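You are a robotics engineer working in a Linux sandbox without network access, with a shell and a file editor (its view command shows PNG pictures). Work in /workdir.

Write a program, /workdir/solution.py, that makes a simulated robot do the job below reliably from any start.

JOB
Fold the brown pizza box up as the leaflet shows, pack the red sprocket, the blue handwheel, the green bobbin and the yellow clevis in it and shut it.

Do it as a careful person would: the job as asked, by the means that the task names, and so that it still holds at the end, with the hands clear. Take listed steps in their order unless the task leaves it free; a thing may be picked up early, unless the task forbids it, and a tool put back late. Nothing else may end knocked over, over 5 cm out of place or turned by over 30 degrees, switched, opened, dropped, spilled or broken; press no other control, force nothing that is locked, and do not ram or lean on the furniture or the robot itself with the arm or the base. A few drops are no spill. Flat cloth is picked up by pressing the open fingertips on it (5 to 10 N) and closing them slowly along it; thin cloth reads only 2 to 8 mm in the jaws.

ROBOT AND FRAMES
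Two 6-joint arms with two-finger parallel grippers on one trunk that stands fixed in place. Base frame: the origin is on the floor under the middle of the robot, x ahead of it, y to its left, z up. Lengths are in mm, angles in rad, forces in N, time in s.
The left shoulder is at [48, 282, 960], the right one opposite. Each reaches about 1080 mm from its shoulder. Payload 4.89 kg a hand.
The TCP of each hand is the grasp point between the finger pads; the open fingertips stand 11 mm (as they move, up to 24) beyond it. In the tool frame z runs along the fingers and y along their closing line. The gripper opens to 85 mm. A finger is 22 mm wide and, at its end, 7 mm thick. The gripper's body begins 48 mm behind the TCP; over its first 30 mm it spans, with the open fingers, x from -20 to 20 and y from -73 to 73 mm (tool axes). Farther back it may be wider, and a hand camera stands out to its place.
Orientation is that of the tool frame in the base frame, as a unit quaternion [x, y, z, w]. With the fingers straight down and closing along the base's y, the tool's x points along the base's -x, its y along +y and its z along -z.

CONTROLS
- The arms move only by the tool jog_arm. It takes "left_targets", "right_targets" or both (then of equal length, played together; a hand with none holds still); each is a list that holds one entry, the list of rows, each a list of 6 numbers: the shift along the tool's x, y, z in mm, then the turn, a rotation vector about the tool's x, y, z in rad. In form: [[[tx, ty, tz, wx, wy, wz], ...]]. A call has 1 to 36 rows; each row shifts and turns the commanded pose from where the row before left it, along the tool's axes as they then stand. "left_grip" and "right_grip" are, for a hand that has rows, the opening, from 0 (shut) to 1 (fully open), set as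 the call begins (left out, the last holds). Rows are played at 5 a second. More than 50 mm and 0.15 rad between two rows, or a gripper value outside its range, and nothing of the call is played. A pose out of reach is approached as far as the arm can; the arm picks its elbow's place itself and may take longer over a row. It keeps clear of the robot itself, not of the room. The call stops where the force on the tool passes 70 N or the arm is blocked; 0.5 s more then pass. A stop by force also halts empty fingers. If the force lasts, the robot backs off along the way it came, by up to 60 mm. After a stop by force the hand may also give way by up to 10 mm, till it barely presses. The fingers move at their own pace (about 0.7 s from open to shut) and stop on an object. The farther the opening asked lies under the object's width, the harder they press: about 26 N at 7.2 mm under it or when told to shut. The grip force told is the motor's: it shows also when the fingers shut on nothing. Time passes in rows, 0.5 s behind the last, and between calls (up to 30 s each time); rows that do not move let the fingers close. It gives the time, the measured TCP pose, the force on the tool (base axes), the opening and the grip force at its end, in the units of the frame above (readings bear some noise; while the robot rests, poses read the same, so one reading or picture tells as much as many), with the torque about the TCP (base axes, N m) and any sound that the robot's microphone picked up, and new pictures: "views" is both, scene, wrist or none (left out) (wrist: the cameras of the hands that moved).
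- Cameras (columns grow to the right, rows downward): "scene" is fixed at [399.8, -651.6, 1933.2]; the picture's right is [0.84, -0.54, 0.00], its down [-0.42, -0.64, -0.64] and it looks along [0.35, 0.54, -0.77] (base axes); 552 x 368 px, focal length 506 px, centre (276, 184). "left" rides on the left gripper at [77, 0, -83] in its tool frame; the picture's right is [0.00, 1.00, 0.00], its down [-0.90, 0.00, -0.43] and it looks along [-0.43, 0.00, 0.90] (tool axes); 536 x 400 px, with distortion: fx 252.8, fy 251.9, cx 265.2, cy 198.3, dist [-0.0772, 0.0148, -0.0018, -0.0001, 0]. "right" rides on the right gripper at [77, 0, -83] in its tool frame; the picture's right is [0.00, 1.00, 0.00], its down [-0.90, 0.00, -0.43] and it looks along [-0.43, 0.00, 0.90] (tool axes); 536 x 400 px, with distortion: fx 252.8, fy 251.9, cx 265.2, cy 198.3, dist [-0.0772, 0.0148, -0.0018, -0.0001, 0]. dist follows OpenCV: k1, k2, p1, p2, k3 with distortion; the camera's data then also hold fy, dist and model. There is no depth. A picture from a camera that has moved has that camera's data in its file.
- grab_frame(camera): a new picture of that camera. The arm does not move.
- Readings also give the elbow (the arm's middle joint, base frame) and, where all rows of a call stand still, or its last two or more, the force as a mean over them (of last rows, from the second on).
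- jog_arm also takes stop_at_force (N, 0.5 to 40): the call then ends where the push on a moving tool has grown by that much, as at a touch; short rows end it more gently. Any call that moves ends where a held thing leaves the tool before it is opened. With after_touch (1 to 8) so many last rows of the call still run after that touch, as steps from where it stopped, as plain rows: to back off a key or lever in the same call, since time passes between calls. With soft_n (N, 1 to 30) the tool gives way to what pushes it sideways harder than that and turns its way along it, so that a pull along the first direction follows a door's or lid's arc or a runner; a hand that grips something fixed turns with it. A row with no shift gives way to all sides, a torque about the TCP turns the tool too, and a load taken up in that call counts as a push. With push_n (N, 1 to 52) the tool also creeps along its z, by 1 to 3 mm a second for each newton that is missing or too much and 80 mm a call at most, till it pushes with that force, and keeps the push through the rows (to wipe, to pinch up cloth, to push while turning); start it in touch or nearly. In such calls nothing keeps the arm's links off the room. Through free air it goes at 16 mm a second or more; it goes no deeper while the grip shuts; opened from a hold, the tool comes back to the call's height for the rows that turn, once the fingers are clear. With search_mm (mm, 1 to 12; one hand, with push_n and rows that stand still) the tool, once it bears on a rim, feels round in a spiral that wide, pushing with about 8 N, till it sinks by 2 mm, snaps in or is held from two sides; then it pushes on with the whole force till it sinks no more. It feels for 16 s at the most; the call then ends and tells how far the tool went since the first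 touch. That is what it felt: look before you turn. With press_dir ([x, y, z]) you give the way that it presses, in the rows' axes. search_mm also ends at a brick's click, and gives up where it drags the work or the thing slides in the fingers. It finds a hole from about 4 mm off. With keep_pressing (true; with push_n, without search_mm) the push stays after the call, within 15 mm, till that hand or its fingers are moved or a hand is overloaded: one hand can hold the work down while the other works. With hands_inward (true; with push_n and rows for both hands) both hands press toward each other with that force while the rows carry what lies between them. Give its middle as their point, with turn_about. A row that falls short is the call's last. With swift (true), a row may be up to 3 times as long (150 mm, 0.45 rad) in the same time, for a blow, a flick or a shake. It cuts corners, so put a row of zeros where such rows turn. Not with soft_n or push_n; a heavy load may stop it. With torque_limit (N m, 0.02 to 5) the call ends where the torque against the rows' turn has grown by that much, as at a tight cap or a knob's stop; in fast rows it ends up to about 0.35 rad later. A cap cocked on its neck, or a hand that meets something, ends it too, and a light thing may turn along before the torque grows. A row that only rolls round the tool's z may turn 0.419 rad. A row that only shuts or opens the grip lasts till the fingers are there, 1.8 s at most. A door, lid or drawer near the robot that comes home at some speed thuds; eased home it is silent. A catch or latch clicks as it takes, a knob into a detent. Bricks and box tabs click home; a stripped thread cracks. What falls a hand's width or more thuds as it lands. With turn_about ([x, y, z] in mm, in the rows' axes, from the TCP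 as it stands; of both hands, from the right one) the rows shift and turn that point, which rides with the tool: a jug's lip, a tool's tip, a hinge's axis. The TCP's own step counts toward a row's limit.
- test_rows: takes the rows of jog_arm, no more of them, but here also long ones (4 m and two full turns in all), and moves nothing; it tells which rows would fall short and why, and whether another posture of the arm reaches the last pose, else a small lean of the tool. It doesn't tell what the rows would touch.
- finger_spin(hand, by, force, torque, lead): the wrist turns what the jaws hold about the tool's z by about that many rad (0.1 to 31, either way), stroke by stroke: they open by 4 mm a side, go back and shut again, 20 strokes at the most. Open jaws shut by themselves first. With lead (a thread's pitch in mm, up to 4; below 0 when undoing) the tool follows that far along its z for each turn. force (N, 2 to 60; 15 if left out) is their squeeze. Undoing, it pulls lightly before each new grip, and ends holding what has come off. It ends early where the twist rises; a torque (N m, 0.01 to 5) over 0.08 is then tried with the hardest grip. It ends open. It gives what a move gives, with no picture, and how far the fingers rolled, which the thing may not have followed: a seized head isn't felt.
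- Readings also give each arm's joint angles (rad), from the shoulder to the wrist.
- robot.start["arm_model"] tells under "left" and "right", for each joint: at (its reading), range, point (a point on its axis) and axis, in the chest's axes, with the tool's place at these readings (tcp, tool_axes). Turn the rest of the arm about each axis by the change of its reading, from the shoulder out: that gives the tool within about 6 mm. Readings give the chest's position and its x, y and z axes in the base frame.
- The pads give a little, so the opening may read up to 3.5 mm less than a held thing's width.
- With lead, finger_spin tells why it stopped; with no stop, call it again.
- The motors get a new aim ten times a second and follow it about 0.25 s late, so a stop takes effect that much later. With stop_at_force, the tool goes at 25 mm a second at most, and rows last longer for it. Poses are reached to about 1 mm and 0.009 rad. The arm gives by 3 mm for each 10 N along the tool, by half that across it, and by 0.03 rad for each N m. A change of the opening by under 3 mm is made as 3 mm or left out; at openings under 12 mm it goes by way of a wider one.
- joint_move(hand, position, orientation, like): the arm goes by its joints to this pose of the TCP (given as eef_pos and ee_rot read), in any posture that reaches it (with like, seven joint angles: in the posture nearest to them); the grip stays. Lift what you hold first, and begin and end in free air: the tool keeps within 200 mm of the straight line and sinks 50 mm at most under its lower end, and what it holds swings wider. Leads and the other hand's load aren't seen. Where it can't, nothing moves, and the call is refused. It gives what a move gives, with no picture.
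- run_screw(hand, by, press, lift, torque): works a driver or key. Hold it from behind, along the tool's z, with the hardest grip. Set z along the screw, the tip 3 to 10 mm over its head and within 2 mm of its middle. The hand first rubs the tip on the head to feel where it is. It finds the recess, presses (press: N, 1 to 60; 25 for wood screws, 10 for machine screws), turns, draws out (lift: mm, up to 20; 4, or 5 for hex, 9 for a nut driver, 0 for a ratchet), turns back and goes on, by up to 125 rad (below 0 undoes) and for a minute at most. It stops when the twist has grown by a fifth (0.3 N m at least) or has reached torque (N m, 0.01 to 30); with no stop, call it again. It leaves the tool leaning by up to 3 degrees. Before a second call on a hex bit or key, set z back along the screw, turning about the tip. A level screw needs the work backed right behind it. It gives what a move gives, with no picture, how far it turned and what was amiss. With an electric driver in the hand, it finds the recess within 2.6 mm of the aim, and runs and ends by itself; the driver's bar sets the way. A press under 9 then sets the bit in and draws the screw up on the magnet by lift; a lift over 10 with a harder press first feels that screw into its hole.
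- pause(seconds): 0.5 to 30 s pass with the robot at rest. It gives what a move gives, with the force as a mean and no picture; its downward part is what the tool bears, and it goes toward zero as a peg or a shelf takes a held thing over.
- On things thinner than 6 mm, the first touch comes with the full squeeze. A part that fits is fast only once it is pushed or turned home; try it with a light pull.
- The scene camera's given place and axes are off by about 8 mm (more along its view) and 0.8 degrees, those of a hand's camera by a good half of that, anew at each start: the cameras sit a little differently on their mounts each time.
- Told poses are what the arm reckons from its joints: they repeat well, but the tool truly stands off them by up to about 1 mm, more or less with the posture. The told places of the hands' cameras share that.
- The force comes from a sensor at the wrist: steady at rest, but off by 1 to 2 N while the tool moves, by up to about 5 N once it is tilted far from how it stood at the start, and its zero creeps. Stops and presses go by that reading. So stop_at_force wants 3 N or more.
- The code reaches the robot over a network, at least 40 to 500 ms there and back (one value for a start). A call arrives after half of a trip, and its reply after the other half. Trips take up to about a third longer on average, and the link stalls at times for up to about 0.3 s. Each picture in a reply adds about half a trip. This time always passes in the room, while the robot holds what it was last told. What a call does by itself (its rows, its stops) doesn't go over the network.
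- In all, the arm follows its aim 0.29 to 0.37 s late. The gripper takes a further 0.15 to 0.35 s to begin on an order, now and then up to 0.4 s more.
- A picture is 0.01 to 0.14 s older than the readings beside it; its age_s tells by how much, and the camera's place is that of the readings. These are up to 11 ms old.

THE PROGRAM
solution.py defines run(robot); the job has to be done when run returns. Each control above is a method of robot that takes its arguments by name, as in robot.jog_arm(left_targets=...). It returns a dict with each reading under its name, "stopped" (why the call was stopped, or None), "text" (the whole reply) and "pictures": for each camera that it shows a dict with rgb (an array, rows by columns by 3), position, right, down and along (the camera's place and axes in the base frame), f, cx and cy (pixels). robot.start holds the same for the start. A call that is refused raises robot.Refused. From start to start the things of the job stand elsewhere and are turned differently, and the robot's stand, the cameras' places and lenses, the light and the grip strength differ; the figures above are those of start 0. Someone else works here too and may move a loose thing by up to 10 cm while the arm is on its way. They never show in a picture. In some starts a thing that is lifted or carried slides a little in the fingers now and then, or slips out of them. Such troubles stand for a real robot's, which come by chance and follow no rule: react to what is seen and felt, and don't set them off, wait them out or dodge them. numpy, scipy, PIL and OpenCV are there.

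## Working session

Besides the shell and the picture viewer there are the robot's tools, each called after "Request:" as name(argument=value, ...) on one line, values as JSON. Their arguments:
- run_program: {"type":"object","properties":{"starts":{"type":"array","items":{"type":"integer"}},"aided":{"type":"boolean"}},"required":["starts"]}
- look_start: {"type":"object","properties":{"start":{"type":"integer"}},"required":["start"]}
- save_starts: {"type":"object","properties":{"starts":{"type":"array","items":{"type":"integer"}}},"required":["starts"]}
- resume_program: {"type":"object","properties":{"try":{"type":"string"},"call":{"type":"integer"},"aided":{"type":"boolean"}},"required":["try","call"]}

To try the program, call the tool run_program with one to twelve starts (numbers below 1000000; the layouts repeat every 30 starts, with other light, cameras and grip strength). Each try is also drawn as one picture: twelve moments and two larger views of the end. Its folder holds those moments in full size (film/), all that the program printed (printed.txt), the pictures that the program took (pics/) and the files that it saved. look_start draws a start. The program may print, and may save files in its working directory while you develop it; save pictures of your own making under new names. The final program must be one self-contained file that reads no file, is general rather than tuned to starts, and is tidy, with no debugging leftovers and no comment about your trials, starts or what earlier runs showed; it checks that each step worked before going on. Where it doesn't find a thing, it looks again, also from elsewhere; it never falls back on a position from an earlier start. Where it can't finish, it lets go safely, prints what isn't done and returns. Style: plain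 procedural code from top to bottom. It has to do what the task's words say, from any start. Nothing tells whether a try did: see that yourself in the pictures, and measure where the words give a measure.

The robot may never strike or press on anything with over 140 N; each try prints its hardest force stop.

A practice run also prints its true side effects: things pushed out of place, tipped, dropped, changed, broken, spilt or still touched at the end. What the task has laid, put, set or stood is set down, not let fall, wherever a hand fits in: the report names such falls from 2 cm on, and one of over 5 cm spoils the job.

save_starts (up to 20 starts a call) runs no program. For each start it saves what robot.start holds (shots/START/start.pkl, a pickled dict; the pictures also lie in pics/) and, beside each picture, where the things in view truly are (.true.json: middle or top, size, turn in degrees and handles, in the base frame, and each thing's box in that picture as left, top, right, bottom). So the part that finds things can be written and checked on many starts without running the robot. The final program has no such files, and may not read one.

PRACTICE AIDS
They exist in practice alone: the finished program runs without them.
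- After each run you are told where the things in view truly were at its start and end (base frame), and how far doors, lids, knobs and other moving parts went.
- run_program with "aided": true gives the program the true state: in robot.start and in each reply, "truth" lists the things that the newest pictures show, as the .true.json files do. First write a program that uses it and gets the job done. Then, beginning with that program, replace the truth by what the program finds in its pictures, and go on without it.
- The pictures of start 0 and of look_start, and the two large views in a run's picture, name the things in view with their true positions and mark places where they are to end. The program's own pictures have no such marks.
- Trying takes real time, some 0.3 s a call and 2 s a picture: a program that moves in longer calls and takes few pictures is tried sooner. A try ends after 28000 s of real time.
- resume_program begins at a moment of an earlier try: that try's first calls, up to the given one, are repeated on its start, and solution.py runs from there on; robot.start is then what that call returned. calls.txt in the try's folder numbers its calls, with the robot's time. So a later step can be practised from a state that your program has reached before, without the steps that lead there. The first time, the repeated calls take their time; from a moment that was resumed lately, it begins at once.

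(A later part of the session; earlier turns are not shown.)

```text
start 804: the program ran to its end; ended at 1104 s after 406 calls; force stops 0; side effects: none; picture: runs/056_start804/film.png
truly, at the start (base frame, mm): brown pizza box middle [736.0, 334.0, 741.0], turned -174.0 degrees; red sprocket middle [872.0, -241.0, 750.0], turned 135.0 degrees; brown pizza box inside top [736.0, 332.0, 743.0], turned -174.0 degrees; blue handwheel middle [775.0, -147.0, 751.0], turned 122.0 degrees; green bobbin middle [668.0, -189.0, 752.0], turned -151.0 degrees; yellow clevis middle [841.0, -120.0, 750.0], turned -86.0 degrees; brown pizza box right back ear middle [634.0, 202.0, 741.0], turned to 0.0 degrees (shut 90.0, open 0.0); brown pizza box right side middle [621.0, 322.0, 741.0], turned to 0.0 degrees (shut 90.0, open 0.0); brown pizza box back wall middle [749.0, 214.0, 741.0], turned to -0.0 degrees (shut 90.0, open 0.0); brown pizza box right lid wing middle [656.0, 84.0, 741.0], turned to 0.0 degrees (shut 90.0, open 0.0); brown pizza box lid middle [761.0, 98.0, 741.0], turned to 0.0 degrees (shut 90.0, open 0.0); brown pizza box right front ear middle [608.0, 443.0, 741.0], turned to -0.0 degrees (shut 90.0, open 0.0); brown pizza box left back ear middle [864.0, 226.0, 741.0], turned to 0.0 degrees (shut 90.0, open 0.0); brown pizza box front wall middle [723.0, 455.0, 741.0], turned to -0.0 degrees (shut 90.0, open 0.0); brown pizza box left side middle [852.0, 346.0, 741.0], turned to 0.0 degrees (shut 90.0, open 0.0); brown pizza box wall top middle [720.0, 482.0, 741.0], turned to -0.0 degrees (shut 90.0, open 0.0)
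truly, at the end (base frame, mm): brown pizza box lid middle [746.0, 171.0, 790.0], turned to 90.7 degrees (shut 90.0, open 0.0); brown pizza box right lid wing middle [746.0, 259.0, 771.0], turned to 87.7 degrees (shut 90.0, open 0.0); brown pizza box left lid wing middle [752.0, 84.0, 771.0], turned to 87.7 degrees (shut 90.0, open 0.0); brown pizza box right side middle [748.0, 263.0, 766.0], turned to 89.3 degrees (shut 90.0, open 0.0); brown pizza box left side middle [754.0, 80.0, 766.0], turned to 89.3 degrees (shut 90.0, open 0.0); brown pizza box back wall middle [654.0, 168.0, 766.0], turned to 89.3 degrees (shut 90.0, open 0.0); brown pizza box wall top middle [845.0, 175.0, 790.0], turned to 91.1 degrees (shut 90.0, open 0.0); brown pizza box lid flap middle [837.0, 175.0, 770.0], turned to 89.3 degrees (shut 90.0, open 0.0); brown pizza box inner wall middle [841.0, 175.0, 766.0], turned to 88.1 degrees (shut 90.0, open 0.0); brown pizza box front wall middle [848.0, 175.0, 766.0], turned to 89.4 degrees (shut 90.0, open 0.0)
truly, parts that move: brown pizza box right back ear turns from 90 (shut) to 0 (open) degrees: 0 at the start, -9.9 to 142.6 on the way, 89.5 at the end; brown pizza box right side turns from 90 (shut) to 0 (open) degrees: 0 at the start, 0 to 139.3 on the way, 89.3 at the end; brown pizza box back wall turns from 90 (shut) to 0 (open) degrees: -0 at the start, -3.5 to 90.5 on the way, 89.3 at the end; brown pizza box right lid wing turns from 90 (shut) to 0 (open) degrees: 0 at the start, 0 to 117.9 on the way, 87.7 at the end; brown pizza box lid turns from 90 (shut) to 0 (open) degrees: 0 at the start, -9.4 to 90.7 on the way, 90.7 at the end; brown pizza box right front ear turns from 90 (shut) to 0 (open) degrees: -0 at the start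, -9.9 to 143.6 on the way, 89.6 at the end; brown pizza box left back ear turns from 90 (shut) to 0 (open) degrees: 0 at the start, -9.4 to 141.8 on the way, 89.5 at the end; brown pizza box front wall turns from 90 (shut) to 0 (open) degrees: -0 at the start, -0 to 90.8 on the way, 89.4 at the end
The box is folded, packed and shut.

start 835: the program ran to its end; ended at 21 s after 11 calls; force stops 0; side effects: none; picture: runs/056_start835/film.png
truly, at the start (base frame, mm): brown pizza box middle [777.0, 298.0, 741.0], turned 29.0 degrees; red sprocket middle [630.0, -98.0, 750.0], turned -64.0 degrees; brown pizza box inside top [776.0, 300.0, 743.0], turned 29.0 degrees; blue handwheel middle [871.0, -238.0, 751.0], turned 61.0 degrees; green bobbin middle [740.0, -199.0, 752.0], turned 65.0 degrees; yellow clevis middle [873.0, -160.0, 750.0], turned -7.0 degrees; brown pizza box left back ear middle [616.0, 347.0, 741.0], turned to 0.0 degrees (shut 90.0, open 0.0); brown pizza box left side middle [675.0, 241.0, 741.0], turned to 0.0 degrees (shut 90.0, open 0.0); brown pizza box left lid wing middle [566.0, 456.0, 741.0], turned to 0.0 degrees (shut 90.0, open 0.0); brown pizza box back wall middle [717.0, 404.0, 741.0], turned to -0.0 degrees (shut 90.0, open 0.0); brown pizza box left front ear middle [735.0, 135.0, 741.0], turned to -0.0 degrees (shut 90.0, open 0.0); brown pizza box lid middle [660.0, 505.0, 741.0], turned to -0.0 degrees (shut 90.0, open 0.0); brown pizza box front wall middle [836.0, 192.0, 741.0], turned to -0.0 degrees (shut 90.0, open 0.0); brown pizza box wall top middle [850.0, 168.0, 741.0], turned to -0.0 degrees (shut 90.0, open 0.0); brown pizza box lid flap middle [606.0, 602.0, 741.0], turned to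 0.0 degrees (shut 90.0, open 0.0)
truly, at the end (base frame, mm): brown pizza box middle [777.0, 298.0, 741.0], turned 29.0 degrees; red sprocket middle [630.0, -98.0, 750.0], turned -64.0 degrees; brown pizza box inside top [776.0, 300.0, 743.0], turned 29.0 degrees; blue handwheel middle [871.0, -238.0, 751.0], turned 61.0 degrees; green bobbin middle [740.0, -199.0, 752.0], turned 65.0 degrees; yellow clevis middle [873.0, -160.0, 750.0], turned -7.0 degrees; brown pizza box left back ear middle [616.0, 347.0, 741.0], turned to 0.0 degrees (shut 90.0, open 0.0); brown pizza box back wall middle [717.0, 404.0, 741.0], turned to -0.0 degrees (shut 90.0, open 0.0); brown pizza box left side middle [675.0, 241.0, 741.0], turned to 0.0 degrees (shut 90.0, open 0.0)
truly, parts that move: brown pizza box left back ear turns from 90 (shut) to 0 (open) degrees: 0 at the start, 0 to 0 on the way, 0 at the end; brown pizza box left side turns from 90 (shut) to 0 (open) degrees: 0 at the start, 0 to 0 on the way, 0 at the end; brown pizza box left lid wing turns from 90 (shut) to 0 (open) degrees: 0 at the start, 0 to 0 on the way, 0 at the end; brown pizza box back wall turns from 90 (shut) to 0 (open) degrees: -0 at the start, -0 to -0 on the way, -0 at the end; brown pizza box left front ear turns from 90 (shut) to 0 (open) degrees: -0 at the start, -0 to -0 on the way, -0 at the end; brown pizza box lid turns from 90 (shut) to 0 (open) degrees: -0 at the start, -0 to -0 on the way, -0 at the end; brown pizza box front wall turns from 90 (shut) to 0 (open) degrees: -0 at the start, -0 to -0 on the way, -0 at the end; brown pizza box wall top turns from 90 (shut) to 0 (open) degrees: -0 at the start, -0 to -0 on the way, -0 at the end
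Stopped: the right hand found nothing to touch.  Not done: finding the things, placing the blank, folding the tray, folding the lid, packing the parts, shutting the box.

start 866: the program ran to its end; ended at 14 s after 8 calls; force stops 1, the hardest at 110 N; side effects: none; picture: runs/056_start866/film.png
truly, at the start (base frame, mm): brown pizza box middle [744.0, 269.0, 741.0], turned 14.0 degrees; red sprocket middle [685.0, -93.0, 750.0], turned -54.0 degrees; brown pizza box inside top [743.0, 271.0, 743.0], turned 14.0 degrees; blue handwheel middle [635.0, -197.0, 751.0], turned -11.0 degrees; green bobbin middle [822.0, -99.0, 752.0], turned 92.0 degrees; yellow clevis middle [939.0, -157.0, 750.0], turned -159.0 degrees; brown pizza box left side middle [631.0, 240.0, 741.0], turned to 0.0 degrees (shut 90.0, open 0.0); brown pizza box left back ear middle [601.0, 357.0, 741.0], turned to 0.0 degrees (shut 90.0, open 0.0); brown pizza box back wall middle [713.0, 387.0, 741.0], turned to -0.0 degrees (shut 90.0, open 0.0); brown pizza box left front ear middle [662.0, 122.0, 741.0], turned to -0.0 degrees (shut 90.0, open 0.0); brown pizza box front wall middle [774.0, 152.0, 741.0], turned to -0.0 degrees (shut 90.0, open 0.0); brown pizza box wall top middle [781.0, 125.0, 741.0], turned to -0.0 degrees (shut 90.0, open 0.0); brown pizza box right side middle [856.0, 298.0, 741.0], turned to 0.0 degrees (shut 90.0, open 0.0); brown pizza box inner wall middle [788.0, 98.0, 741.0], turned to 0.0 degrees (shut 90.0, open 0.0); brown pizza box right back ear middle [826.0, 415.0, 741.0], turned to 0.0 degrees (shut 90.0, open 0.0); brown pizza box left lid wing middle [581.0, 476.0, 741.0], turned to 0.0 degrees (shut 90.0, open 0.0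)
truly, at the end (base frame, mm): brown pizza box middle [744.0, 269.0, 741.0], turned 14.0 degrees; red sprocket middle [685.0, -93.0, 750.0], turned -54.0 degrees; brown pizza box inside top [743.0, 271.0, 743.0], turned 14.0 degrees; blue handwheel middle [635.0, -197.0, 751.0], turned -11.0 degrees; green bobbin middle [822.0, -99.0, 752.0], turned 92.0 degrees; yellow clevis middle [939.0, -157.0, 750.0], turned -159.0 degrees; brown pizza box back wall middle [713.0, 387.0, 741.0], turned to -0.0 degrees (shut 90.0, open 0.0); brown pizza box left back ear middle [601.0, 357.0, 741.0], turned to 0.0 degrees (shut 90.0, open 0.0); brown pizza box left side middle [631.0, 240.0, 741.0], turned to 0.0 degrees (shut 90.0, open 0.0)
truly, parts that move: brown pizza box left side turns from 90 (shut) to 0 (open) degrees: 0 at the start, 0 to 0 on the way, 0 at the end; brown pizza box left back ear turns from 90 (shut) to 0 (open) degrees: 0 at the start, 0 to 0 on the way, 0 at the end; brown pizza box back wall turns from 90 (shut) to 0 (open) degrees: -0 at the start, -0 to -0 on the way, -0 at the end; brown pizza box left front ear turns from 90 (shut) to 0 (open) degrees: -0 at the start, -0 to -0 on the way, -0 at the end; brown pizza box front wall turns from 90 (shut) to 0 (open) degrees: -0 at the start, -0 to -0 on the way, -0 at the end; brown pizza box wall top turns from 90 (shut) to 0 (open) degrees: -0 at the start, -0 to -0 on the way, -0 at the end; brown pizza box right side turns from 90 (shut) to 0 (open) degrees: 0 at the start, 0 to 0 on the way, 0 at the end; brown pizza box inner wall turns from 90 (shut) to 0 (open) degrees: 0 at the start, 0 to 0 on the way, 0 at the end
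Stopped: stopped in row 11 (right hand): the force on the tool passed its limit at 110 N (the readings are from after the stop); the commanded pose is now the measured one.  Not done: finding the things, placing the blank, folding the tray, folding the lid, packing the parts, shutting the box.

start 897: the program ran to its end; ended at 1133 s after 417 calls; force stops 0; side effects: none; picture: runs/056_start897/film.png
truly, at the start (base frame, mm): brown pizza box middle [754.0, 166.0, 741.0], turned -26.0 degrees; red sprocket middle [732.0, -98.0, 750.0], turned -36.0 degrees; brown pizza box inside top [755.0, 167.0, 743.0], turned -26.0 degrees; blue handwheel middle [871.0, -208.0, 751.0], turned -163.0 degrees; green bobbin middle [886.0, -132.0, 752.0], turned 14.0 degrees; yellow clevis middle [662.0, -178.0, 750.0], turned 94.0 degrees; brown pizza box left front ear middle [596.0, 107.0, 741.0], turned to -0.0 degrees (shut 90.0, open 0.0); brown pizza box left side middle [650.0, 217.0, 741.0], turned to 0.0 degrees (shut 90.0, open 0.0); far box printer door middle [685.0, -675.0, 1158.0], turned to 0.0 degrees (shut 0.0, open 110.0); brown pizza box front wall middle [700.0, 57.0, 741.0], turned to -0.0 degrees (shut 90.0, open 0.0); brown pizza box wall top middle [688.0, 32.0, 741.0], turned to -0.0 degrees (shut 90.0, open 0.0); brown pizza box left back ear middle [704.0, 325.0, 741.0], turned to 0.0 degrees (shut 90.0, open 0.0); brown pizza box inner wall middle [676.0, 7.0, 741.0], turned to 0.0 degrees (shut 90.0, open 0.0); brown pizza box right front ear middle [804.0, 4.0, 741.0], turned to -0.0 degrees (shut 90.0, open 0.0); brown pizza box back wall middle [808.0, 274.0, 741.0], turned to -0.0 degrees (shut 90.0, open 0.0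)
truly, at the end (base frame, mm): brown pizza box lid middle [744.0, 172.0, 790.0], turned to 90.9 degrees (shut 90.0, open 0.0); brown pizza box left lid wing middle [746.0, 84.0, 771.0], turned to 87.8 degrees (shut 90.0, open 0.0); brown pizza box right lid wing middle [750.0, 260.0, 771.0], turned to 87.8 degrees (shut 90.0, open 0.0); brown pizza box left side middle [748.0, 80.0, 766.0], turned to 89.5 degrees (shut 90.0, open 0.0); brown pizza box right side middle [752.0, 264.0, 766.0], turned to 89.5 degrees (shut 90.0, open 0.0); brown pizza box back wall middle [653.0, 174.0, 766.0], turned to 89.1 degrees (shut 90.0, open 0.0); brown pizza box wall top middle [843.0, 170.0, 790.0], turned to 92.8 degrees (shut 90.0, open 0.0); brown pizza box lid flap middle [836.0, 170.0, 770.0], turned to 89.0 degrees (shut 90.0, open 0.0); brown pizza box inner wall middle [840.0, 170.0, 766.0], turned to 86.4 degrees (shut 90.0, open 0.0); brown pizza box front wall middle [847.0, 170.0, 766.0], turned to 89.4 degrees (shut 90.0, open 0.0)
truly, parts that move: brown pizza box left front ear turns from 90 (shut) to 0 (open) degrees: -0 at the start, -10.9 to 142.1 on the way, 89.6 at the end; brown pizza box left side turns from 90 (shut) to 0 (open) degrees: 0 at the start, 0 to 139.8 on the way, 89.5 at the end; far box printer door turns from 0 (shut) to 110 (open) degrees: 0 at the start, 0 to 0 on the way, 0 at the end; brown pizza box front wall turns from 90 (shut) to 0 (open) degrees: -0 at the start, -0 to 90.9 on the way, 89.4 at the end; brown pizza box wall top turns from 90 (shut) to 0 (open) degrees: -0 at the start, -0 to 94.9 on the way, 92.8 at the end; brown pizza box left back ear turns from 90 (shut) to 0 (open) degrees: 0 at the start, -10.9 to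 142.7 on the way, 89.5 at the end; brown pizza box inner wall turns from 90 (shut) to 0 (open) degrees: 0 at the start, -1.6 to 122.5 on the way, 86.4 at the end; brown pizza box right front ear turns from 90 (shut) to 0 (open) degrees: -0 at the start, -8.8 to 144.8 on the way, 89.6 at the end
Trouble while packing the blue handwheel: the hand has no proper hold on the blue handwheel
The box is folded, packed and shut.

start 928: the program ran to its end; ended at 1032 s after 399 calls; force stops 0; side effects: none; picture: runs/056_start928/film.png
truly, at the start (base frame, mm): brown pizza box middle [811.0, 158.0, 741.0], turned -19.0 degrees; red sprocket middle [711.0, -174.0, 750.0], turned -124.0 degrees; brown pizza box inside top [812.0, 160.0, 743.0], turned -19.0 degrees; blue handwheel middle [831.0, -137.0, 751.0], turned 163.0 degrees; green bobbin middle [941.0, -140.0, 752.0], turned -115.0 degrees; yellow clevis middle [637.0, -92.0, 750.0], turned 107.0 degrees; brown pizza box left front ear middle [662.0, 80.0, 741.0], turned to -0.0 degrees (shut 90.0, open 0.0); brown pizza box left side middle [701.0, 196.0, 741.0], turned to 0.0 degrees (shut 90.0, open 0.0); brown pizza box left back ear middle [741.0, 310.0, 741.0], turned to 0.0 degrees (shut 90.0, open 0.0); brown pizza box front wall middle [772.0, 44.0, 741.0], turned to -0.0 degrees (shut 90.0, open 0.0); brown pizza box wall top middle [763.0, 17.0, 741.0], turned to -0.0 degrees (shut 90.0, open 0.0); brown pizza box inner wall middle [754.0, -9.0, 741.0], turned to 0.0 degrees (shut 90.0, open 0.0); brown pizza box back wall middle [851.0, 273.0, 741.0], turned to -0.0 degrees (shut 90.0, open 0.0); brown pizza box left lid wing middle [789.0, 420.0, 741.0], turned to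 0.0 degrees (shut 90.0, open 0.0)
truly, at the end (base frame, mm): brown pizza box lid middle [744.0, 171.0, 791.0], turned to 90.4 degrees (shut 90.0, open 0.0); brown pizza box right lid wing middle [748.0, 259.0, 771.0], turned to 87.7 degrees (shut 90.0, open 0.0); brown pizza box left lid wing middle [746.0, 83.0, 771.0], turned to 87.7 degrees (shut 90.0, open 0.0); brown pizza box right side middle [750.0, 263.0, 766.0], turned to 89.2 degrees (shut 90.0, open 0.0); brown pizza box left side middle [748.0, 79.0, 766.0], turned to 89.2 degrees (shut 90.0, open 0.0); brown pizza box back wall middle [652.0, 172.0, 766.0], turned to 89.6 degrees (shut 90.0, open 0.0); brown pizza box wall top middle [842.0, 170.0, 791.0], turned to 90.0 degrees (shut 90.0, open 0.0); brown pizza box lid flap middle [835.0, 170.0, 770.0], turned to 89.7 degrees (shut 90.0, open 0.0); brown pizza box inner wall middle [839.0, 170.0, 766.0], turned to 89.2 degrees (shut 90.0, open 0.0); brown pizza box front wall middle [846.0, 170.0, 766.0], turned to 89.4 degrees (shut 90.0, open 0.0)
truly, parts that move: brown pizza box left front ear turns from 90 (shut) to 0 (open) degrees: -0 at the start, -8.9 to 143.9 on the way, 89.6 at the end; brown pizza box left side turns from 90 (shut) to 0 (open) degrees: 0 at the start, 0 to 138.8 on the way, 89.2 at the end; brown pizza box left back ear turns from 90 (shut) to 0 (open) degrees: 0 at the start, -8.9 to 142.3 on the way, 89.6 at the end; brown pizza box front wall turns from 90 (shut) to 0 (open) degrees: -0 at the start, -0 to 90.6 on the way, 89.4 at the end; brown pizza box wall top turns from 90 (shut) to 0 (open) degrees: -0 at the start, -0 to 91.5 on the way, 90 at the end; brown pizza box inner wall turns from 90 (shut) to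 0 (open) degrees: 0 at the start, -0.7 to 122.3 on the way, 89.2 at the end; brown pizza box back wall turns from 90 (shut) to 0 (open) degrees: -0 at the start, -3.5 to 90.5 on the way, 89.6 at the end; brown pizza box left lid wing turns from 90 (shut) to 0 (open) degrees: 0 at the start, -0.5 to 117 on the way, 87.7 at the end
The box is folded, packed and shut.

start 959: the program ran to its end; ended at 1054 s after 424 calls; force stops 0; side effects: none; picture: runs/056_start959/film.png
truly, at the start (base frame, mm): brown pizza box middle [742.0, 283.0, 741.0], turned -162.0 degrees; red sprocket middle [661.0, -295.0, 750.0], turned 32.0 degrees; brown pizza box inside top [742.0, 281.0, 743.0], turned -162.0 degrees; blue handwheel middle [769.0, -174.0, 751.0], turned -20.0 degrees; green bobbin middle [876.0, -296.0, 752.0], turned -52.0 degrees; yellow clevis middle [910.0, -198.0, 750.0], turned 4.0 degrees; brown pizza box right front ear middle [594.0, 364.0, 741.0], turned to -0.0 degrees (shut 90.0, open 0.0); brown pizza box right side middle [631.0, 247.0, 741.0], turned to 0.0 degrees (shut 90.0, open 0.0); brown pizza box front wall middle [705.0, 398.0, 741.0], turned to -0.0 degrees (shut 90.0, open 0.0); brown pizza box wall top middle [696.0, 425.0, 741.0], turned to -0.0 degrees (shut 90.0, open 0.0); brown pizza box inner wall middle [688.0, 451.0, 741.0], turned to 0.0 degrees (shut 90.0, open 0.0); brown pizza box right back ear middle [669.0, 132.0, 741.0], turned to 0.0 degrees (shut 90.0, open 0.0); brown pizza box back wall middle [779.0, 168.0, 741.0], turned to -0.0 degrees (shut 90.0, open 0.0); brown pizza box right lid wing middle [715.0, 21.0, 741.0], turned to 0.0 degrees (shut 90.0, open 0.0); brown pizza box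 left front ear middle [815.0, 435.0, 741.0], turned to -0.0 degrees (shut 90.0, open 0.0); brown pizza box left side middle [852.0, 319.0, 741.0], turned to 0.0 degrees (shut 90.0, open 0.0)
truly, at the end (base frame, mm): brown pizza box lid middle [748.0, 174.0, 790.0], turned to 90.9 degrees (shut 90.0, open 0.0); brown pizza box right lid wing middle [745.0, 262.0, 771.0], turned to 87.8 degrees (shut 90.0, open 0.0); brown pizza box left lid wing middle [757.0, 87.0, 771.0], turned to 87.8 degrees (shut 90.0, open 0.0); brown pizza box right side middle [747.0, 266.0, 766.0], turned to 89.4 degrees (shut 90.0, open 0.0); brown pizza box left side middle [760.0, 83.0, 766.0], turned to 89.4 degrees (shut 90.0, open 0.0); brown pizza box back wall middle [657.0, 168.0, 766.0], turned to 89.2 degrees (shut 90.0, open 0.0); brown pizza box wall top middle [847.0, 181.0, 790.0], turned to 91.7 degrees (shut 90.0, open 0.0); brown pizza box lid flap middle [839.0, 180.0, 770.0], turned to 89.1 degrees (shut 90.0, open 0.0); brown pizza box inner wall middle [843.0, 180.0, 766.0], turned to 87.5 degrees (shut 90.0, open 0.0); brown pizza box front wall middle [850.0, 181.0, 766.0], turned to 89.4 degrees (shut 90.0, open 0.0)
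truly, parts that move: brown pizza box right front ear turns from 90 (shut) to 0 (open) degrees: -0 at the start, -8.1 to 142.6 on the way, 89.6 at the end; brown pizza box right side turns from 90 (shut) to 0 (open) degrees: 0 at the start, 0 to 138.4 on the way, 89.4 at the end; brown pizza box front wall turns from 90 (shut) to 0 (open) degrees: -0 at the start, -0 to 90.7 on the way, 89.4 at the end; brown pizza box wall top turns from 90 (shut) to 0 (open) degrees: -0 at the start, -0 to 94.7 on the way, 91.7 at the end; brown pizza box inner wall turns from 90 (shut) to 0 (open) degrees: 0 at the start, -0.6 to 121.5 on the way, 87.5 at the end; brown pizza box right back ear turns from 90 (shut) to 0 (open) degrees: 0 at the start, -8.1 to 142.1 on the way, 89.5 at the end; brown pizza box back wall turns from 90 (shut) to 0 (open) degrees: -0 at the start, -3.5 to 90.5 on the way, 89.2 at the end; brown pizza box right lid wing turns from 90 (shut) to 0 (open) degrees: 0 at the start, 0 to 117.5 on the way, 87.8 at the end
Trouble while packing the yellow clevis: stopped in row 11 (right hand): the held thing left the tool; the commanded pose is now the measured one
The box is folded, packed and shut.

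start 964: the program ran to its end; ended at 989 s after 394 calls; force stops 0; side effects: none; picture: runs/056_start964/film.png
truly, at the start (base frame, mm): brown pizza box middle [815.0, 321.0, 741.0], turned 172.0 degrees; red sprocket middle [768.0, -124.0, 750.0], turned 124.0 degrees; brown pizza box inside top [815.0, 320.0, 743.0], turned 172.0 degrees; blue handwheel middle [879.0, -164.0, 751.0], turned -131.0 degrees; green bobbin middle [979.0, -115.0, 752.0], turned 154.0 degrees; yellow clevis middle [827.0, -283.0, 750.0], turned -98.0 degrees; brown pizza box right back ear middle [684.0, 218.0, 741.0], turned to 0.0 degrees (shut 90.0, open 0.0); brown pizza box right side middle [700.0, 338.0, 741.0], turned to 0.0 degrees (shut 90.0, open 0.0); brown pizza box right lid wing middle [677.0, 98.0, 741.0], turned to 0.0 degrees (shut 90.0, open 0.0); brown pizza box back wall middle [798.0, 201.0, 741.0], turned to -0.0 degrees (shut 90.0, open 0.0); brown pizza box lid flap middle [767.0, -24.0, 741.0], turned to 0.0 degrees (shut 90.0, open 0.0); brown pizza box right front ear middle [718.0, 459.0, 741.0], turned to -0.0 degrees (shut 90.0, open 0.0); brown pizza box lid middle [782.0, 86.0, 741.0], turned to 0.0 degrees (shut 90.0, open 0.0)
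truly, at the end (base frame, mm): brown pizza box lid middle [811.0, 173.0, 790.0], turned to 90.8 degrees (shut 90.0, open 0.0); brown pizza box right lid wing middle [811.0, 261.0, 771.0], turned to 87.8 degrees (shut 90.0, open 0.0); brown pizza box left lid wing middle [817.0, 86.0, 771.0], turned to 87.8 degrees (shut 90.0, open 0.0); brown pizza box right side middle [813.0, 265.0, 766.0], turned to 89.5 degrees (shut 90.0, open 0.0); brown pizza box left side middle [820.0, 82.0, 766.0], turned to 89.5 degrees (shut 90.0, open 0.0); brown pizza box back wall middle [720.0, 170.0, 766.0], turned to 89.5 degrees (shut 90.0, open 0.0); brown pizza box wall top middle [910.0, 177.0, 790.0], turned to 92.3 degrees (shut 90.0, open 0.0); brown pizza box lid flap middle [903.0, 176.0, 769.0], turned to 89.3 degrees (shut 90.0, open 0.0); brown pizza box inner wall middle [906.0, 177.0, 766.0], turned to 86.8 degrees (shut 90.0, open 0.0); brown pizza box front wall middle [913.0, 177.0, 766.0], turned to 89.4 degrees (shut 90.0, open 0.0)
truly, parts that move: brown pizza box right back ear turns from 90 (shut) to 0 (open) degrees: 0 at the start, -11.3 to 142.4 on the way, 89.6 at the end; brown pizza box right side turns from 90 (shut) to 0 (open) degrees: 0 at the start, 0 to 140 on the way, 89.5 at the end; brown pizza box right lid wing turns from 90 (shut) to 0 (open) degrees: 0 at the start, 0 to 118.1 on the way, 87.8 at the end; brown pizza box back wall turns from 90 (shut) to 0 (open) degrees: -0 at the start, -3.5 to 90.5 on the way, 89.5 at the end; brown pizza box lid flap turns from 90 (shut) to 0 (open) degrees: 0 at the start, -1.2 to 117.5 on the way, 89.3 at the end; brown pizza box right front ear turns from 90 (shut) to 0 (open) degrees: -0 at the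 start, -11.3 to 144.1 on the way, 89.6 at the end; brown pizza box lid turns from 90 (shut) to 0 (open) degrees: 0 at the start, -8.8 to 90.8 on the way, 90.8 at the end; brown pizza box front wall turns from 90 (shut) to 0 (open) degrees: -0 at the start, -0 to 91.5 on the way, 89.4 at the end
The box is folded, packed and shut.

start 1013: the program ran to its end; ended at 1040 s after 401 calls; force stops 0; side effects: none; picture: runs/056_start1013/film.png
truly, at the start (base frame, mm): brown pizza box middle [829.0, 167.0, 741.0], turned -1.0 degrees; red sprocket middle [845.0, -310.0, 750.0], turned -99.0 degrees; brown pizza box inside top [829.0, 169.0, 743.0], turned -1.0 degrees; blue handwheel middle [809.0, -193.0, 751.0], turned 2.0 degrees; green bobbin middle [914.0, -186.0, 752.0], turned 176.0 degrees; yellow clevis middle [1059.0, -183.0, 750.0], turned 32.0 degrees; brown pizza box left side middle [713.0, 169.0, 741.0], turned to 0.0 degrees (shut 90.0, open 0.0); brown pizza box left back ear middle [715.0, 290.0, 741.0], turned to 0.0 degrees (shut 90.0, open 0.0); brown pizza box left front ear middle [712.0, 47.0, 741.0], turned to -0.0 degrees (shut 90.0, open 0.0); brown pizza box back wall middle [831.0, 289.0, 741.0], turned to -0.0 degrees (shut 90.0, open 0.0); brown pizza box left lid wing middle [726.0, 409.0, 741.0], turned to 0.0 degrees (shut 90.0, open 0.0); brown pizza box front wall middle [828.0, 46.0, 741.0], turned to -0.0 degrees (shut 90.0, open 0.0); brown pizza box wall top middle [827.0, 18.0, 741.0], turned to -0.0 degrees (shut 90.0, open 0.0); brown pizza box inner wall middle [827.0, -9.0, 741.0], turned to 0.0 degrees (shut 90.0, open 0.0); brown pizza box lid middle [833.0, 405.0, 741.0], turned to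 0.0 degrees (shut 90.0, open 0.0)
truly, at the end (base frame, mm): brown pizza box lid middle [805.0, 170.0, 790.0], turned to 90.7 degrees (shut 90.0, open 0.0); brown pizza box left lid wing middle [808.0, 83.0, 771.0], turned to 87.8 degrees (shut 90.0, open 0.0); brown pizza box right lid wing middle [809.0, 258.0, 771.0], turned to 87.8 degrees (shut 90.0, open 0.0); brown pizza box left side middle [811.0, 79.0, 766.0], turned to 89.4 degrees (shut 90.0, open 0.0); brown pizza box right side middle [811.0, 262.0, 766.0], turned to 89.4 degrees (shut 90.0, open 0.0); brown pizza box back wall middle [714.0, 171.0, 766.0], turned to 89.6 degrees (shut 90.0, open 0.0); brown pizza box wall top middle [904.0, 170.0, 790.0], turned to 91.9 degrees (shut 90.0, open 0.0); brown pizza box lid flap middle [897.0, 170.0, 770.0], turned to 89.4 degrees (shut 90.0, open 0.0); brown pizza box inner wall middle [900.0, 170.0, 766.0], turned to 87.3 degrees (shut 90.0, open 0.0); brown pizza box front wall middle [908.0, 170.0, 766.0], turned to 89.4 degrees (shut 90.0, open 0.0)
truly, parts that move: brown pizza box left side turns from 90 (shut) to 0 (open) degrees: 0 at the start, 0 to 138.1 on the way, 89.4 at the end; brown pizza box left back ear turns from 90 (shut) to 0 (open) degrees: 0 at the start, -7.3 to 142.2 on the way, 89.6 at the end; brown pizza box left front ear turns from 90 (shut) to 0 (open) degrees: -0 at the start, -7.3 to 147.7 on the way, 89.6 at the end; brown pizza box back wall turns from 90 (shut) to 0 (open) degrees: -0 at the start, -3.5 to 90.5 on the way, 89.6 at the end; brown pizza box left lid wing turns from 90 (shut) to 0 (open) degrees: 0 at the start, -1.4 to 117.6 on the way, 87.8 at the end; brown pizza box front wall turns from 90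 (shut) to 0 (open) degrees: -0 at the start, -0 to 90.9 on the way, 89.4 at the end; brown pizza box wall top turns from 90 (shut) to 0 (open) degrees: -0 at the start, -0 to 95.1 on the way, 91.9 at the end; brown pizza box inner wall turns from 90 (shut) to 0 (open) degrees: 0 at the start, -0.7 to 121.7 on the way, 87.3 at the end
Trouble while packing the yellow clevis: the hand has no proper hold on the yellow clevis
The box is folded, packed and shut.

start 1039: the program ran to its end; ended at 1064 s after 409 calls; force stops 0; side effects: none; picture: runs/056_start1039/film.png
truly, at the start (base frame, mm): brown pizza box middle [828.0, 152.0, 741.0], turned -7.0 degrees; red sprocket middle [965.0, -243.0, 750.0], turned 47.0 degrees; brown pizza box inside top [829.0, 154.0, 743.0], turned -7.0 degrees; blue handwheel middle [746.0, -127.0, 751.0], turned 129.0 degrees; green bobbin middle [712.0, -200.0, 752.0], turned -99.0 degrees; yellow clevis middle [973.0, -141.0, 750.0], turned -110.0 degrees; brown pizza box left side middle [713.0, 166.0, 741.0], turned to 0.0 degrees (shut 90.0, open 0.0); brown pizza box left back ear middle [728.0, 286.0, 741.0], turned to 0.0 degrees (shut 90.0, open 0.0); brown pizza box left front ear middle [698.0, 45.0, 741.0], turned to -0.0 degrees (shut 90.0, open 0.0); brown pizza box back wall middle [843.0, 273.0, 741.0], turned to -0.0 degrees (shut 90.0, open 0.0); brown pizza box left lid wing middle [752.0, 404.0, 741.0], turned to 0.0 degrees (shut 90.0, open 0.0); brown pizza box front wall middle [814.0, 32.0, 741.0], turned to -0.0 degrees (shut 90.0, open 0.0); brown pizza box wall top middle [810.0, 4.0, 741.0], turned to -0.0 degrees (shut 90.0, open 0.0); brown pizza box inner wall middle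 [807.0, -23.0, 741.0], turned to 0.0 degrees (shut 90.0, open 0.0); brown pizza box lid middle [857.0, 388.0, 741.0], turned to 0.0 degrees (shut 90.0, open 0.0); brown pizza box right side middle [944.0, 138.0, 741.0], turned to 0.0 degrees (shut 90.0, open 0.0)
truly, at the end (base frame, mm): brown pizza box lid middle [750.0, 170.0, 790.0], turned to 89.7 degrees (shut 90.0, open 0.0); brown pizza box left lid wing middle [752.0, 83.0, 771.0], turned to 87.7 degrees (shut 90.0, open 0.0); brown pizza box right lid wing middle [756.0, 258.0, 771.0], turned to 87.7 degrees (shut 90.0, open 0.0); brown pizza box left side middle [753.0, 78.0, 766.0], turned to 89.3 degrees (shut 90.0, open 0.0); brown pizza box right side middle [757.0, 262.0, 766.0], turned to 89.3 degrees (shut 90.0, open 0.0); brown pizza box back wall middle [659.0, 173.0, 766.0], turned to 90.3 degrees (shut 90.0, open 0.0); brown pizza box wall top middle [849.0, 168.0, 790.0], turned to 91.3 degrees (shut 90.0, open 0.0); brown pizza box lid flap middle [842.0, 168.0, 770.0], turned to 90.5 degrees (shut 90.0, open 0.0); brown pizza box inner wall middle [845.0, 168.0, 766.0], turned to 87.9 degrees (shut 90.0, open 0.0); brown pizza box front wall middle [852.0, 168.0, 766.0], turned to 89.4 degrees (shut 90.0, open 0.0)
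truly, parts that move: brown pizza box left side turns from 90 (shut) to 0 (open) degrees: 0 at the start, 0 to 138.4 on the way, 89.3 at the end; brown pizza box left back ear turns from 90 (shut) to 0 (open) degrees: 0 at the start, -8 to 143.6 on the way, 89.8 at the end; brown pizza box left front ear turns from 90 (shut) to 0 (open) degrees: -0 at the start, -8 to 143.3 on the way, 89.6 at the end; brown pizza box back wall turns from 90 (shut) to 0 (open) degrees: -0 at the start, -3.5 to 90.5 on the way, 90.3 at the end; brown pizza box left lid wing turns from 90 (shut) to 0 (open) degrees: 0 at the start, -0.8 to 117.2 on the way, 87.7 at the end; brown pizza box front wall turns from 90 (shut) to 0 (open) degrees: -0 at the start, -0 to 90.6 on the way, 89.4 at the end; brown pizza box wall top turns from 90 (shut) to 0 (open) degrees: -0 at the start, -0 to 92.7 on the way, 91.3 at the end; brown pizza box inner wall turns from 90 (shut) to 0 (open) degrees: 0 at the start, -0.7 to 122.4 on the way, 87.9 at the end
The box is folded, packed and shut.
```

```bash
cd /workdir
for s in 835 866; do cat runs/056_start$s/log.txt | cut -c1-160; cat runs/056_start$s/calls.txt | tr '\n' ';'; echo; done; for s in 702 738; do echo == $s; sed -n '/folding the flap/,$p' runs/056_start$s/log.txt | cut -c1-130; done
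```

```text
    parts r 0.86 [630 -97] b 0.86 [ 868 -238] g 0.96 [ 740 -199] y 0.83 [ 873 -166]
 0    4s  q0.97 [781.4 295.8  29.1]
Stopped: the right hand found nothing to touch.  Not done: finding the things, placing the blank, folding the tray, folding the lid, packing the parts, shutting
1 1.9 s jog_arm;2 4.7 s jog_arm;3 4.7 s grab_frame;4 5.0 s grab_frame;5 10.3 s jog_arm;6 11.8 s jog_arm;7 13.4 s jog_arm;8 16.9 s jog_arm;9 18.2 s jog_arm;10 19.6 s jog_arm;11 20.9 s jog_arm;
    parts r 0.84 [689 -95] b 0.92 [ 641 -199] g 0.96 [ 830 -101] y 0.89 [ 949 -170]
 0    4s  q0.97 [743.4 270.1  14.7]
Stopped: stopped in row 11 (right hand): the force on the tool passed its limit at 110 N (the readings are from after the stop); the commanded pose is now the m
1 1.5 s jog_arm;2 4.2 s jog_arm;3 4.3 s grab_frame;4 4.5 s grab_frame;5 9.6 s jog_arm;6 10.9 s jog_arm;7 12.2 s jog_arm;8 13.6 s jog_arm;
== 702
23  798s folding the flap q0.98 [757.  167.2  88.5] flap 68
    parts r 0.92 [ 943 -323]
25  833s packing the red sprocket q0.97 [756.9 167.2  88.5]
    parts r 0.83 [801 194] y 0.75 [ 958 -221]
    parts b 0.90 [ 822 -314]
27  868s packing the blue handwheel q0.98 [756.9 167.4  88.5]
    parts r 0.84 [801 195] b 0.91 [745 202] y 0.73 [ 957 -219]
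    parts g 0.93 [ 753 -211]
29  901s packing the green bobbin q0.97 [757.  167.4  88.5]
    parts r 0.85 [801 198] b 0.90 [745 202] g 0.62 [793 136] y 0.74 [ 958 -221]
    parts y 0.92 [ 958 -217]
31  934s packing the yellow clevis q0.98 [756.9 167.3  88.5]
    parts r 0.85 [801 198] b 0.89 [745 202] g 0.60 [792 127]
    parts 
    parts r 0.84 [800 198] b 0.88 [746 204] g 0.73 [794 139] y 0.64 [736 133]
    parts y 0.58 [720 129]
    parts 
    parts r 0.84 [800 198] b 0.88 [747 204] g 0.74 [795 139] y 0.63 [737 133]
    parts 
    parts r 0.85 [801 198] b 0.88 [746 204] g 0.78 [794 138] y 0.59 [734 131]
    parts 
    parts r 0.83 [800 198] b 0.88 [747 204] g 0.75 [794 139] y 0.63 [737 133]
Trouble while packing the yellow clevis: the yellow clevis is not where it was seen
37 1038s packing the yellow clevis q0.97 [756.8 167.2  88.5]
    parts r 0.86 [801 198] b 0.91 [745 201] g 0.58 [792 127]
    parts 
    parts r 0.84 [800 198] b 0.88 [746 204] g 0.75 [794 139] y 0.64 [737 134]
    parts 
    parts r 0.84 [800 198] b 0.88 [746 204] g 0.69 [794 139] y 0.63 [736 133]
    parts y 0.86 [729 135]
41 1112s packing the yellow clevis q0.97 [756.9 167.4  88.5]
    parts r 0.86 [801 198] b 0.90 [745 202] g 0.56 [792 127]
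    parts y 0.57 [724 128]
    parts y 0.70 [727 131]
Trouble while packing the yellow clevis: the hand has no proper hold on the yellow clevis
44 1143s packing the yellow clevis q0.97 [757.  167.   88.5]
    parts r 0.85 [801 198] b 0.89 [745 201] g 0.53 [793 135]
    parts y 0.58 [722 125]
46 1174s packing the yellow clevis q0.98 [756.8 167.2  88.5]
    parts r 0.85 [801 198] b 0.91 [745 201] g 0.55 [793 136]
    parts y 0.55 [739 133]
    parts y 0.51 [739 133]
    parts 
    parts r 0.83 [800 198] b 0.88 [747 204] g 0.69 [795 139] y 0.83 [742 137]
    parts y 0.75 [737 132]
    parts y 0.79 [738 132]
52 1245s packing the yellow clevis q0.98 [757.1 167.1  88.5]
    parts r 0.85 [801 194] b 0.90 [745 201] g 0.54 [792 126]
Stopped: packing the yellow clevis did not work.  Not done: packing the parts, shutting the box.
== 738
25  819s folding the flap q0.99 [742.1 169.9  90.6] flap 67
    parts r 0.89 [ 688 -187]
    parts r 0.90 [ 688 -187]
28  858s packing the red sprocket q0.96 [742.5 169.7  90.5]
    parts r 0.81 [785 202] g 0.86 [ 825 -187]
    parts b 0.90 [ 776 -342]
    parts b 0.90 [ 775 -342]
31  896s packing the blue handwheel q0.96 [742.4 169.8  90.6]
    parts r 0.81 [785 202] b 0.84 [729 204] g 0.83 [ 825 -187]
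    parts g 0.94 [ 824 -182]
33  929s packing the green bobbin q0.97 [742.3 169.6  90.6]
    parts r 0.82 [785 202] b 0.84 [729 204] g 0.92 [782 138] y 0.51 [782 128]
    parts g 0.85 [777 135]
35  961s packing the green bobbin q0.97 [742.3 169.7  90.6]
    parts r 0.81 [785 202] b 0.83 [729 204] g 0.92 [710 149]
    parts 
    parts 
Trouble while packing the yellow clevis: the right hand found nothing to touch
38  996s packing the yellow clevis q0.98 [742.6 169.8  90.5]
    parts r 0.81 [785 202] b 0.84 [729 204] g 0.93 [711 149]
    parts 
    parts 
Trouble while packing the yellow clevis: the right hand found nothing to touch
41 1031s packing the yellow clevis q0.98 [742.6 170.1  90.3]
    parts r 0.82 [785 202] b 0.84 [730 205] g 0.93 [711 149]
    parts 
    parts 
44 1068s packing the yellow clevis q0.98 [742.5 170.5  90.2]
    parts r 0.82 [785 202] b 0.83 [730 205] g 0.90 [696 158]
    parts 
    parts 
Trouble while packing the yellow clevis: the right hand found nothing to touch
47 1103s packing the yellow clevis q0.99 [742.6 171.   90.1]
    parts r 0.81 [785 203] b 0.84 [730 206] g 0.90 [696 159]
    parts 
    parts 
50 1140s packing the yellow clevis q0.98 [742.9 171.5  89.9]
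    parts r 0.81 [785 203] b 0.83 [730 206] g 0.91 [694 161]
    parts 
    parts 
53 1177s packing the yellow clevis q0.98 [743.  171.9  89.6]
    parts r 0.82 [786 203] b 0.85 [731 206] g 0.91 [694 162]
Stopped: packing the yellow clevis did not work.  Not done: packing the parts, shutting the box.
```

View /workdir/runs/056_start866/film.png

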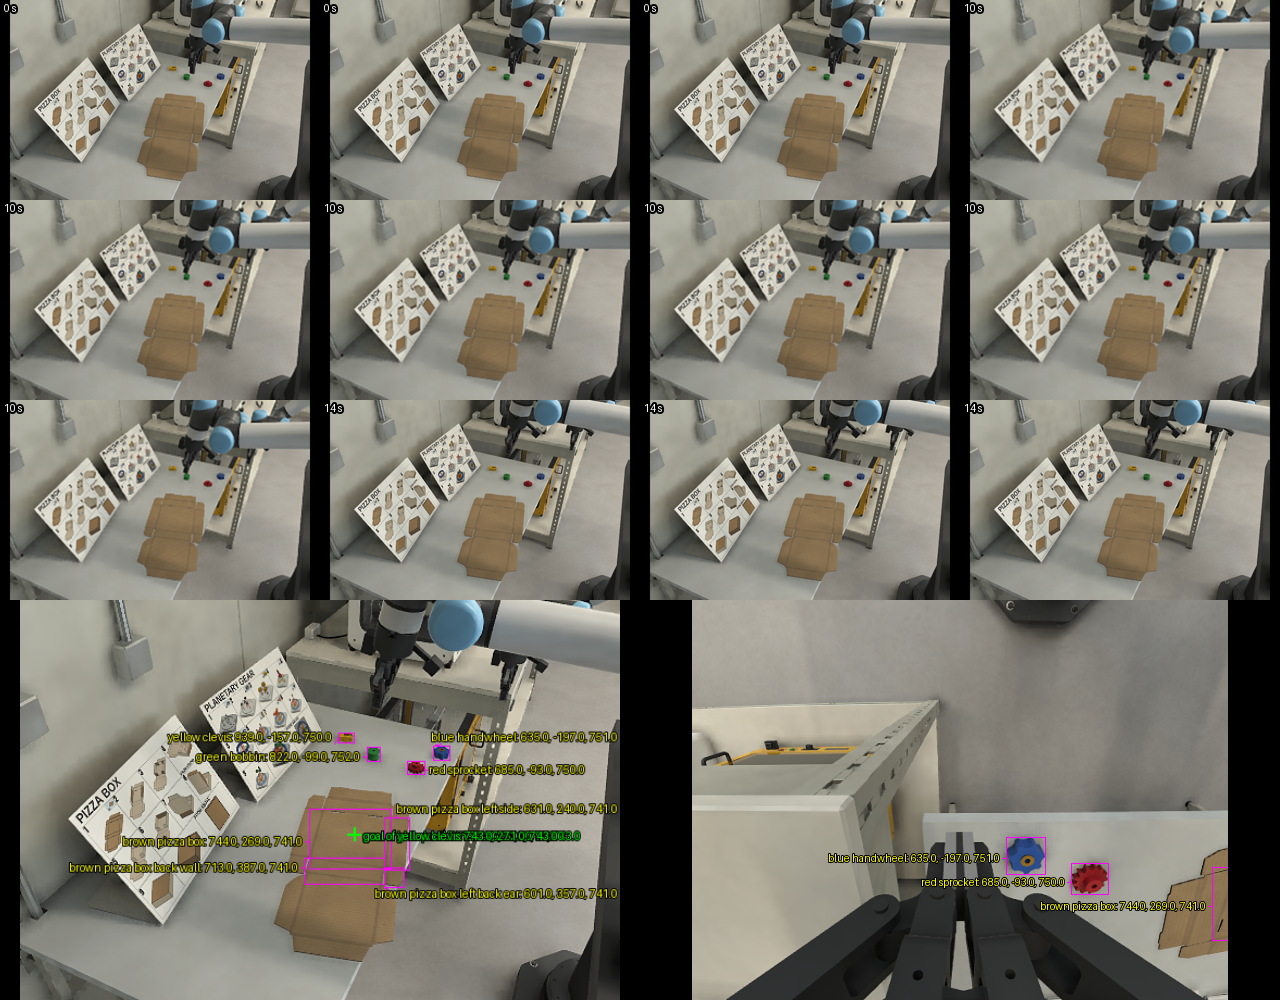

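```bash
cd /workdir; ls runs/056_start866/pics runs/056_start866/film runs/056_start835/pics; python3 dev/mont.py /tmp/m.png 3 1 runs/056_start866/pics/*.png shots/26/pics/*scene.png runs/056_start835/pics/*.png shots/25/pics/*scene.png 2>&1 | tail -2; cat dev/mont.py | head -20
```

```text
runs/056_start835/pics:
000_left.json
000_left.png
000_right.json
000_right.png
000_scene.json
000_scene.png
003_left.json
003_left.png
004_right.json
004_right.png

runs/056_start866/film:
00_0s.png
01_0s.png
02_0s.png
03_10s.png
04_10s.png
05_10s.png
06_10s.png
07_10s.png
08_10s.png
09_14s.png
10_14s.png
11_14s.png

runs/056_start866/pics:
000_left.json
000_left.png
000_right.json
000_right.png
000_scene.json
000_scene.png
003_left.json
003_left.png
004_right.json
004_right.png
import sys
from PIL import Image, ImageDraw
# usage: mont.py out cols scale files...
out,cols,sc=sys.argv[1],int(sys.argv[2]),float(sys.argv[3]); fs=sys.argv[4:]
ims=[Image.open(f).convert('RGB') for f in fs]
w=int(max(i.width for i in ims)*sc); h=int(max(i.height for i in ims)*sc)
W=Image.new('RGB',(w*cols,h*((len(ims)+cols-1)//cols)))
for k,i in enumerate(ims):
    i=i.resize((int(i.width*sc),int(i.height*sc)),Image.LANCZOS); ImageDraw.Draw(i).text((3,3),fs[k].split('/')[-1],fill=(255,0,0)); W.paste(i,(w*(k%cols),h*(k//cols)))
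W.save(out)
```

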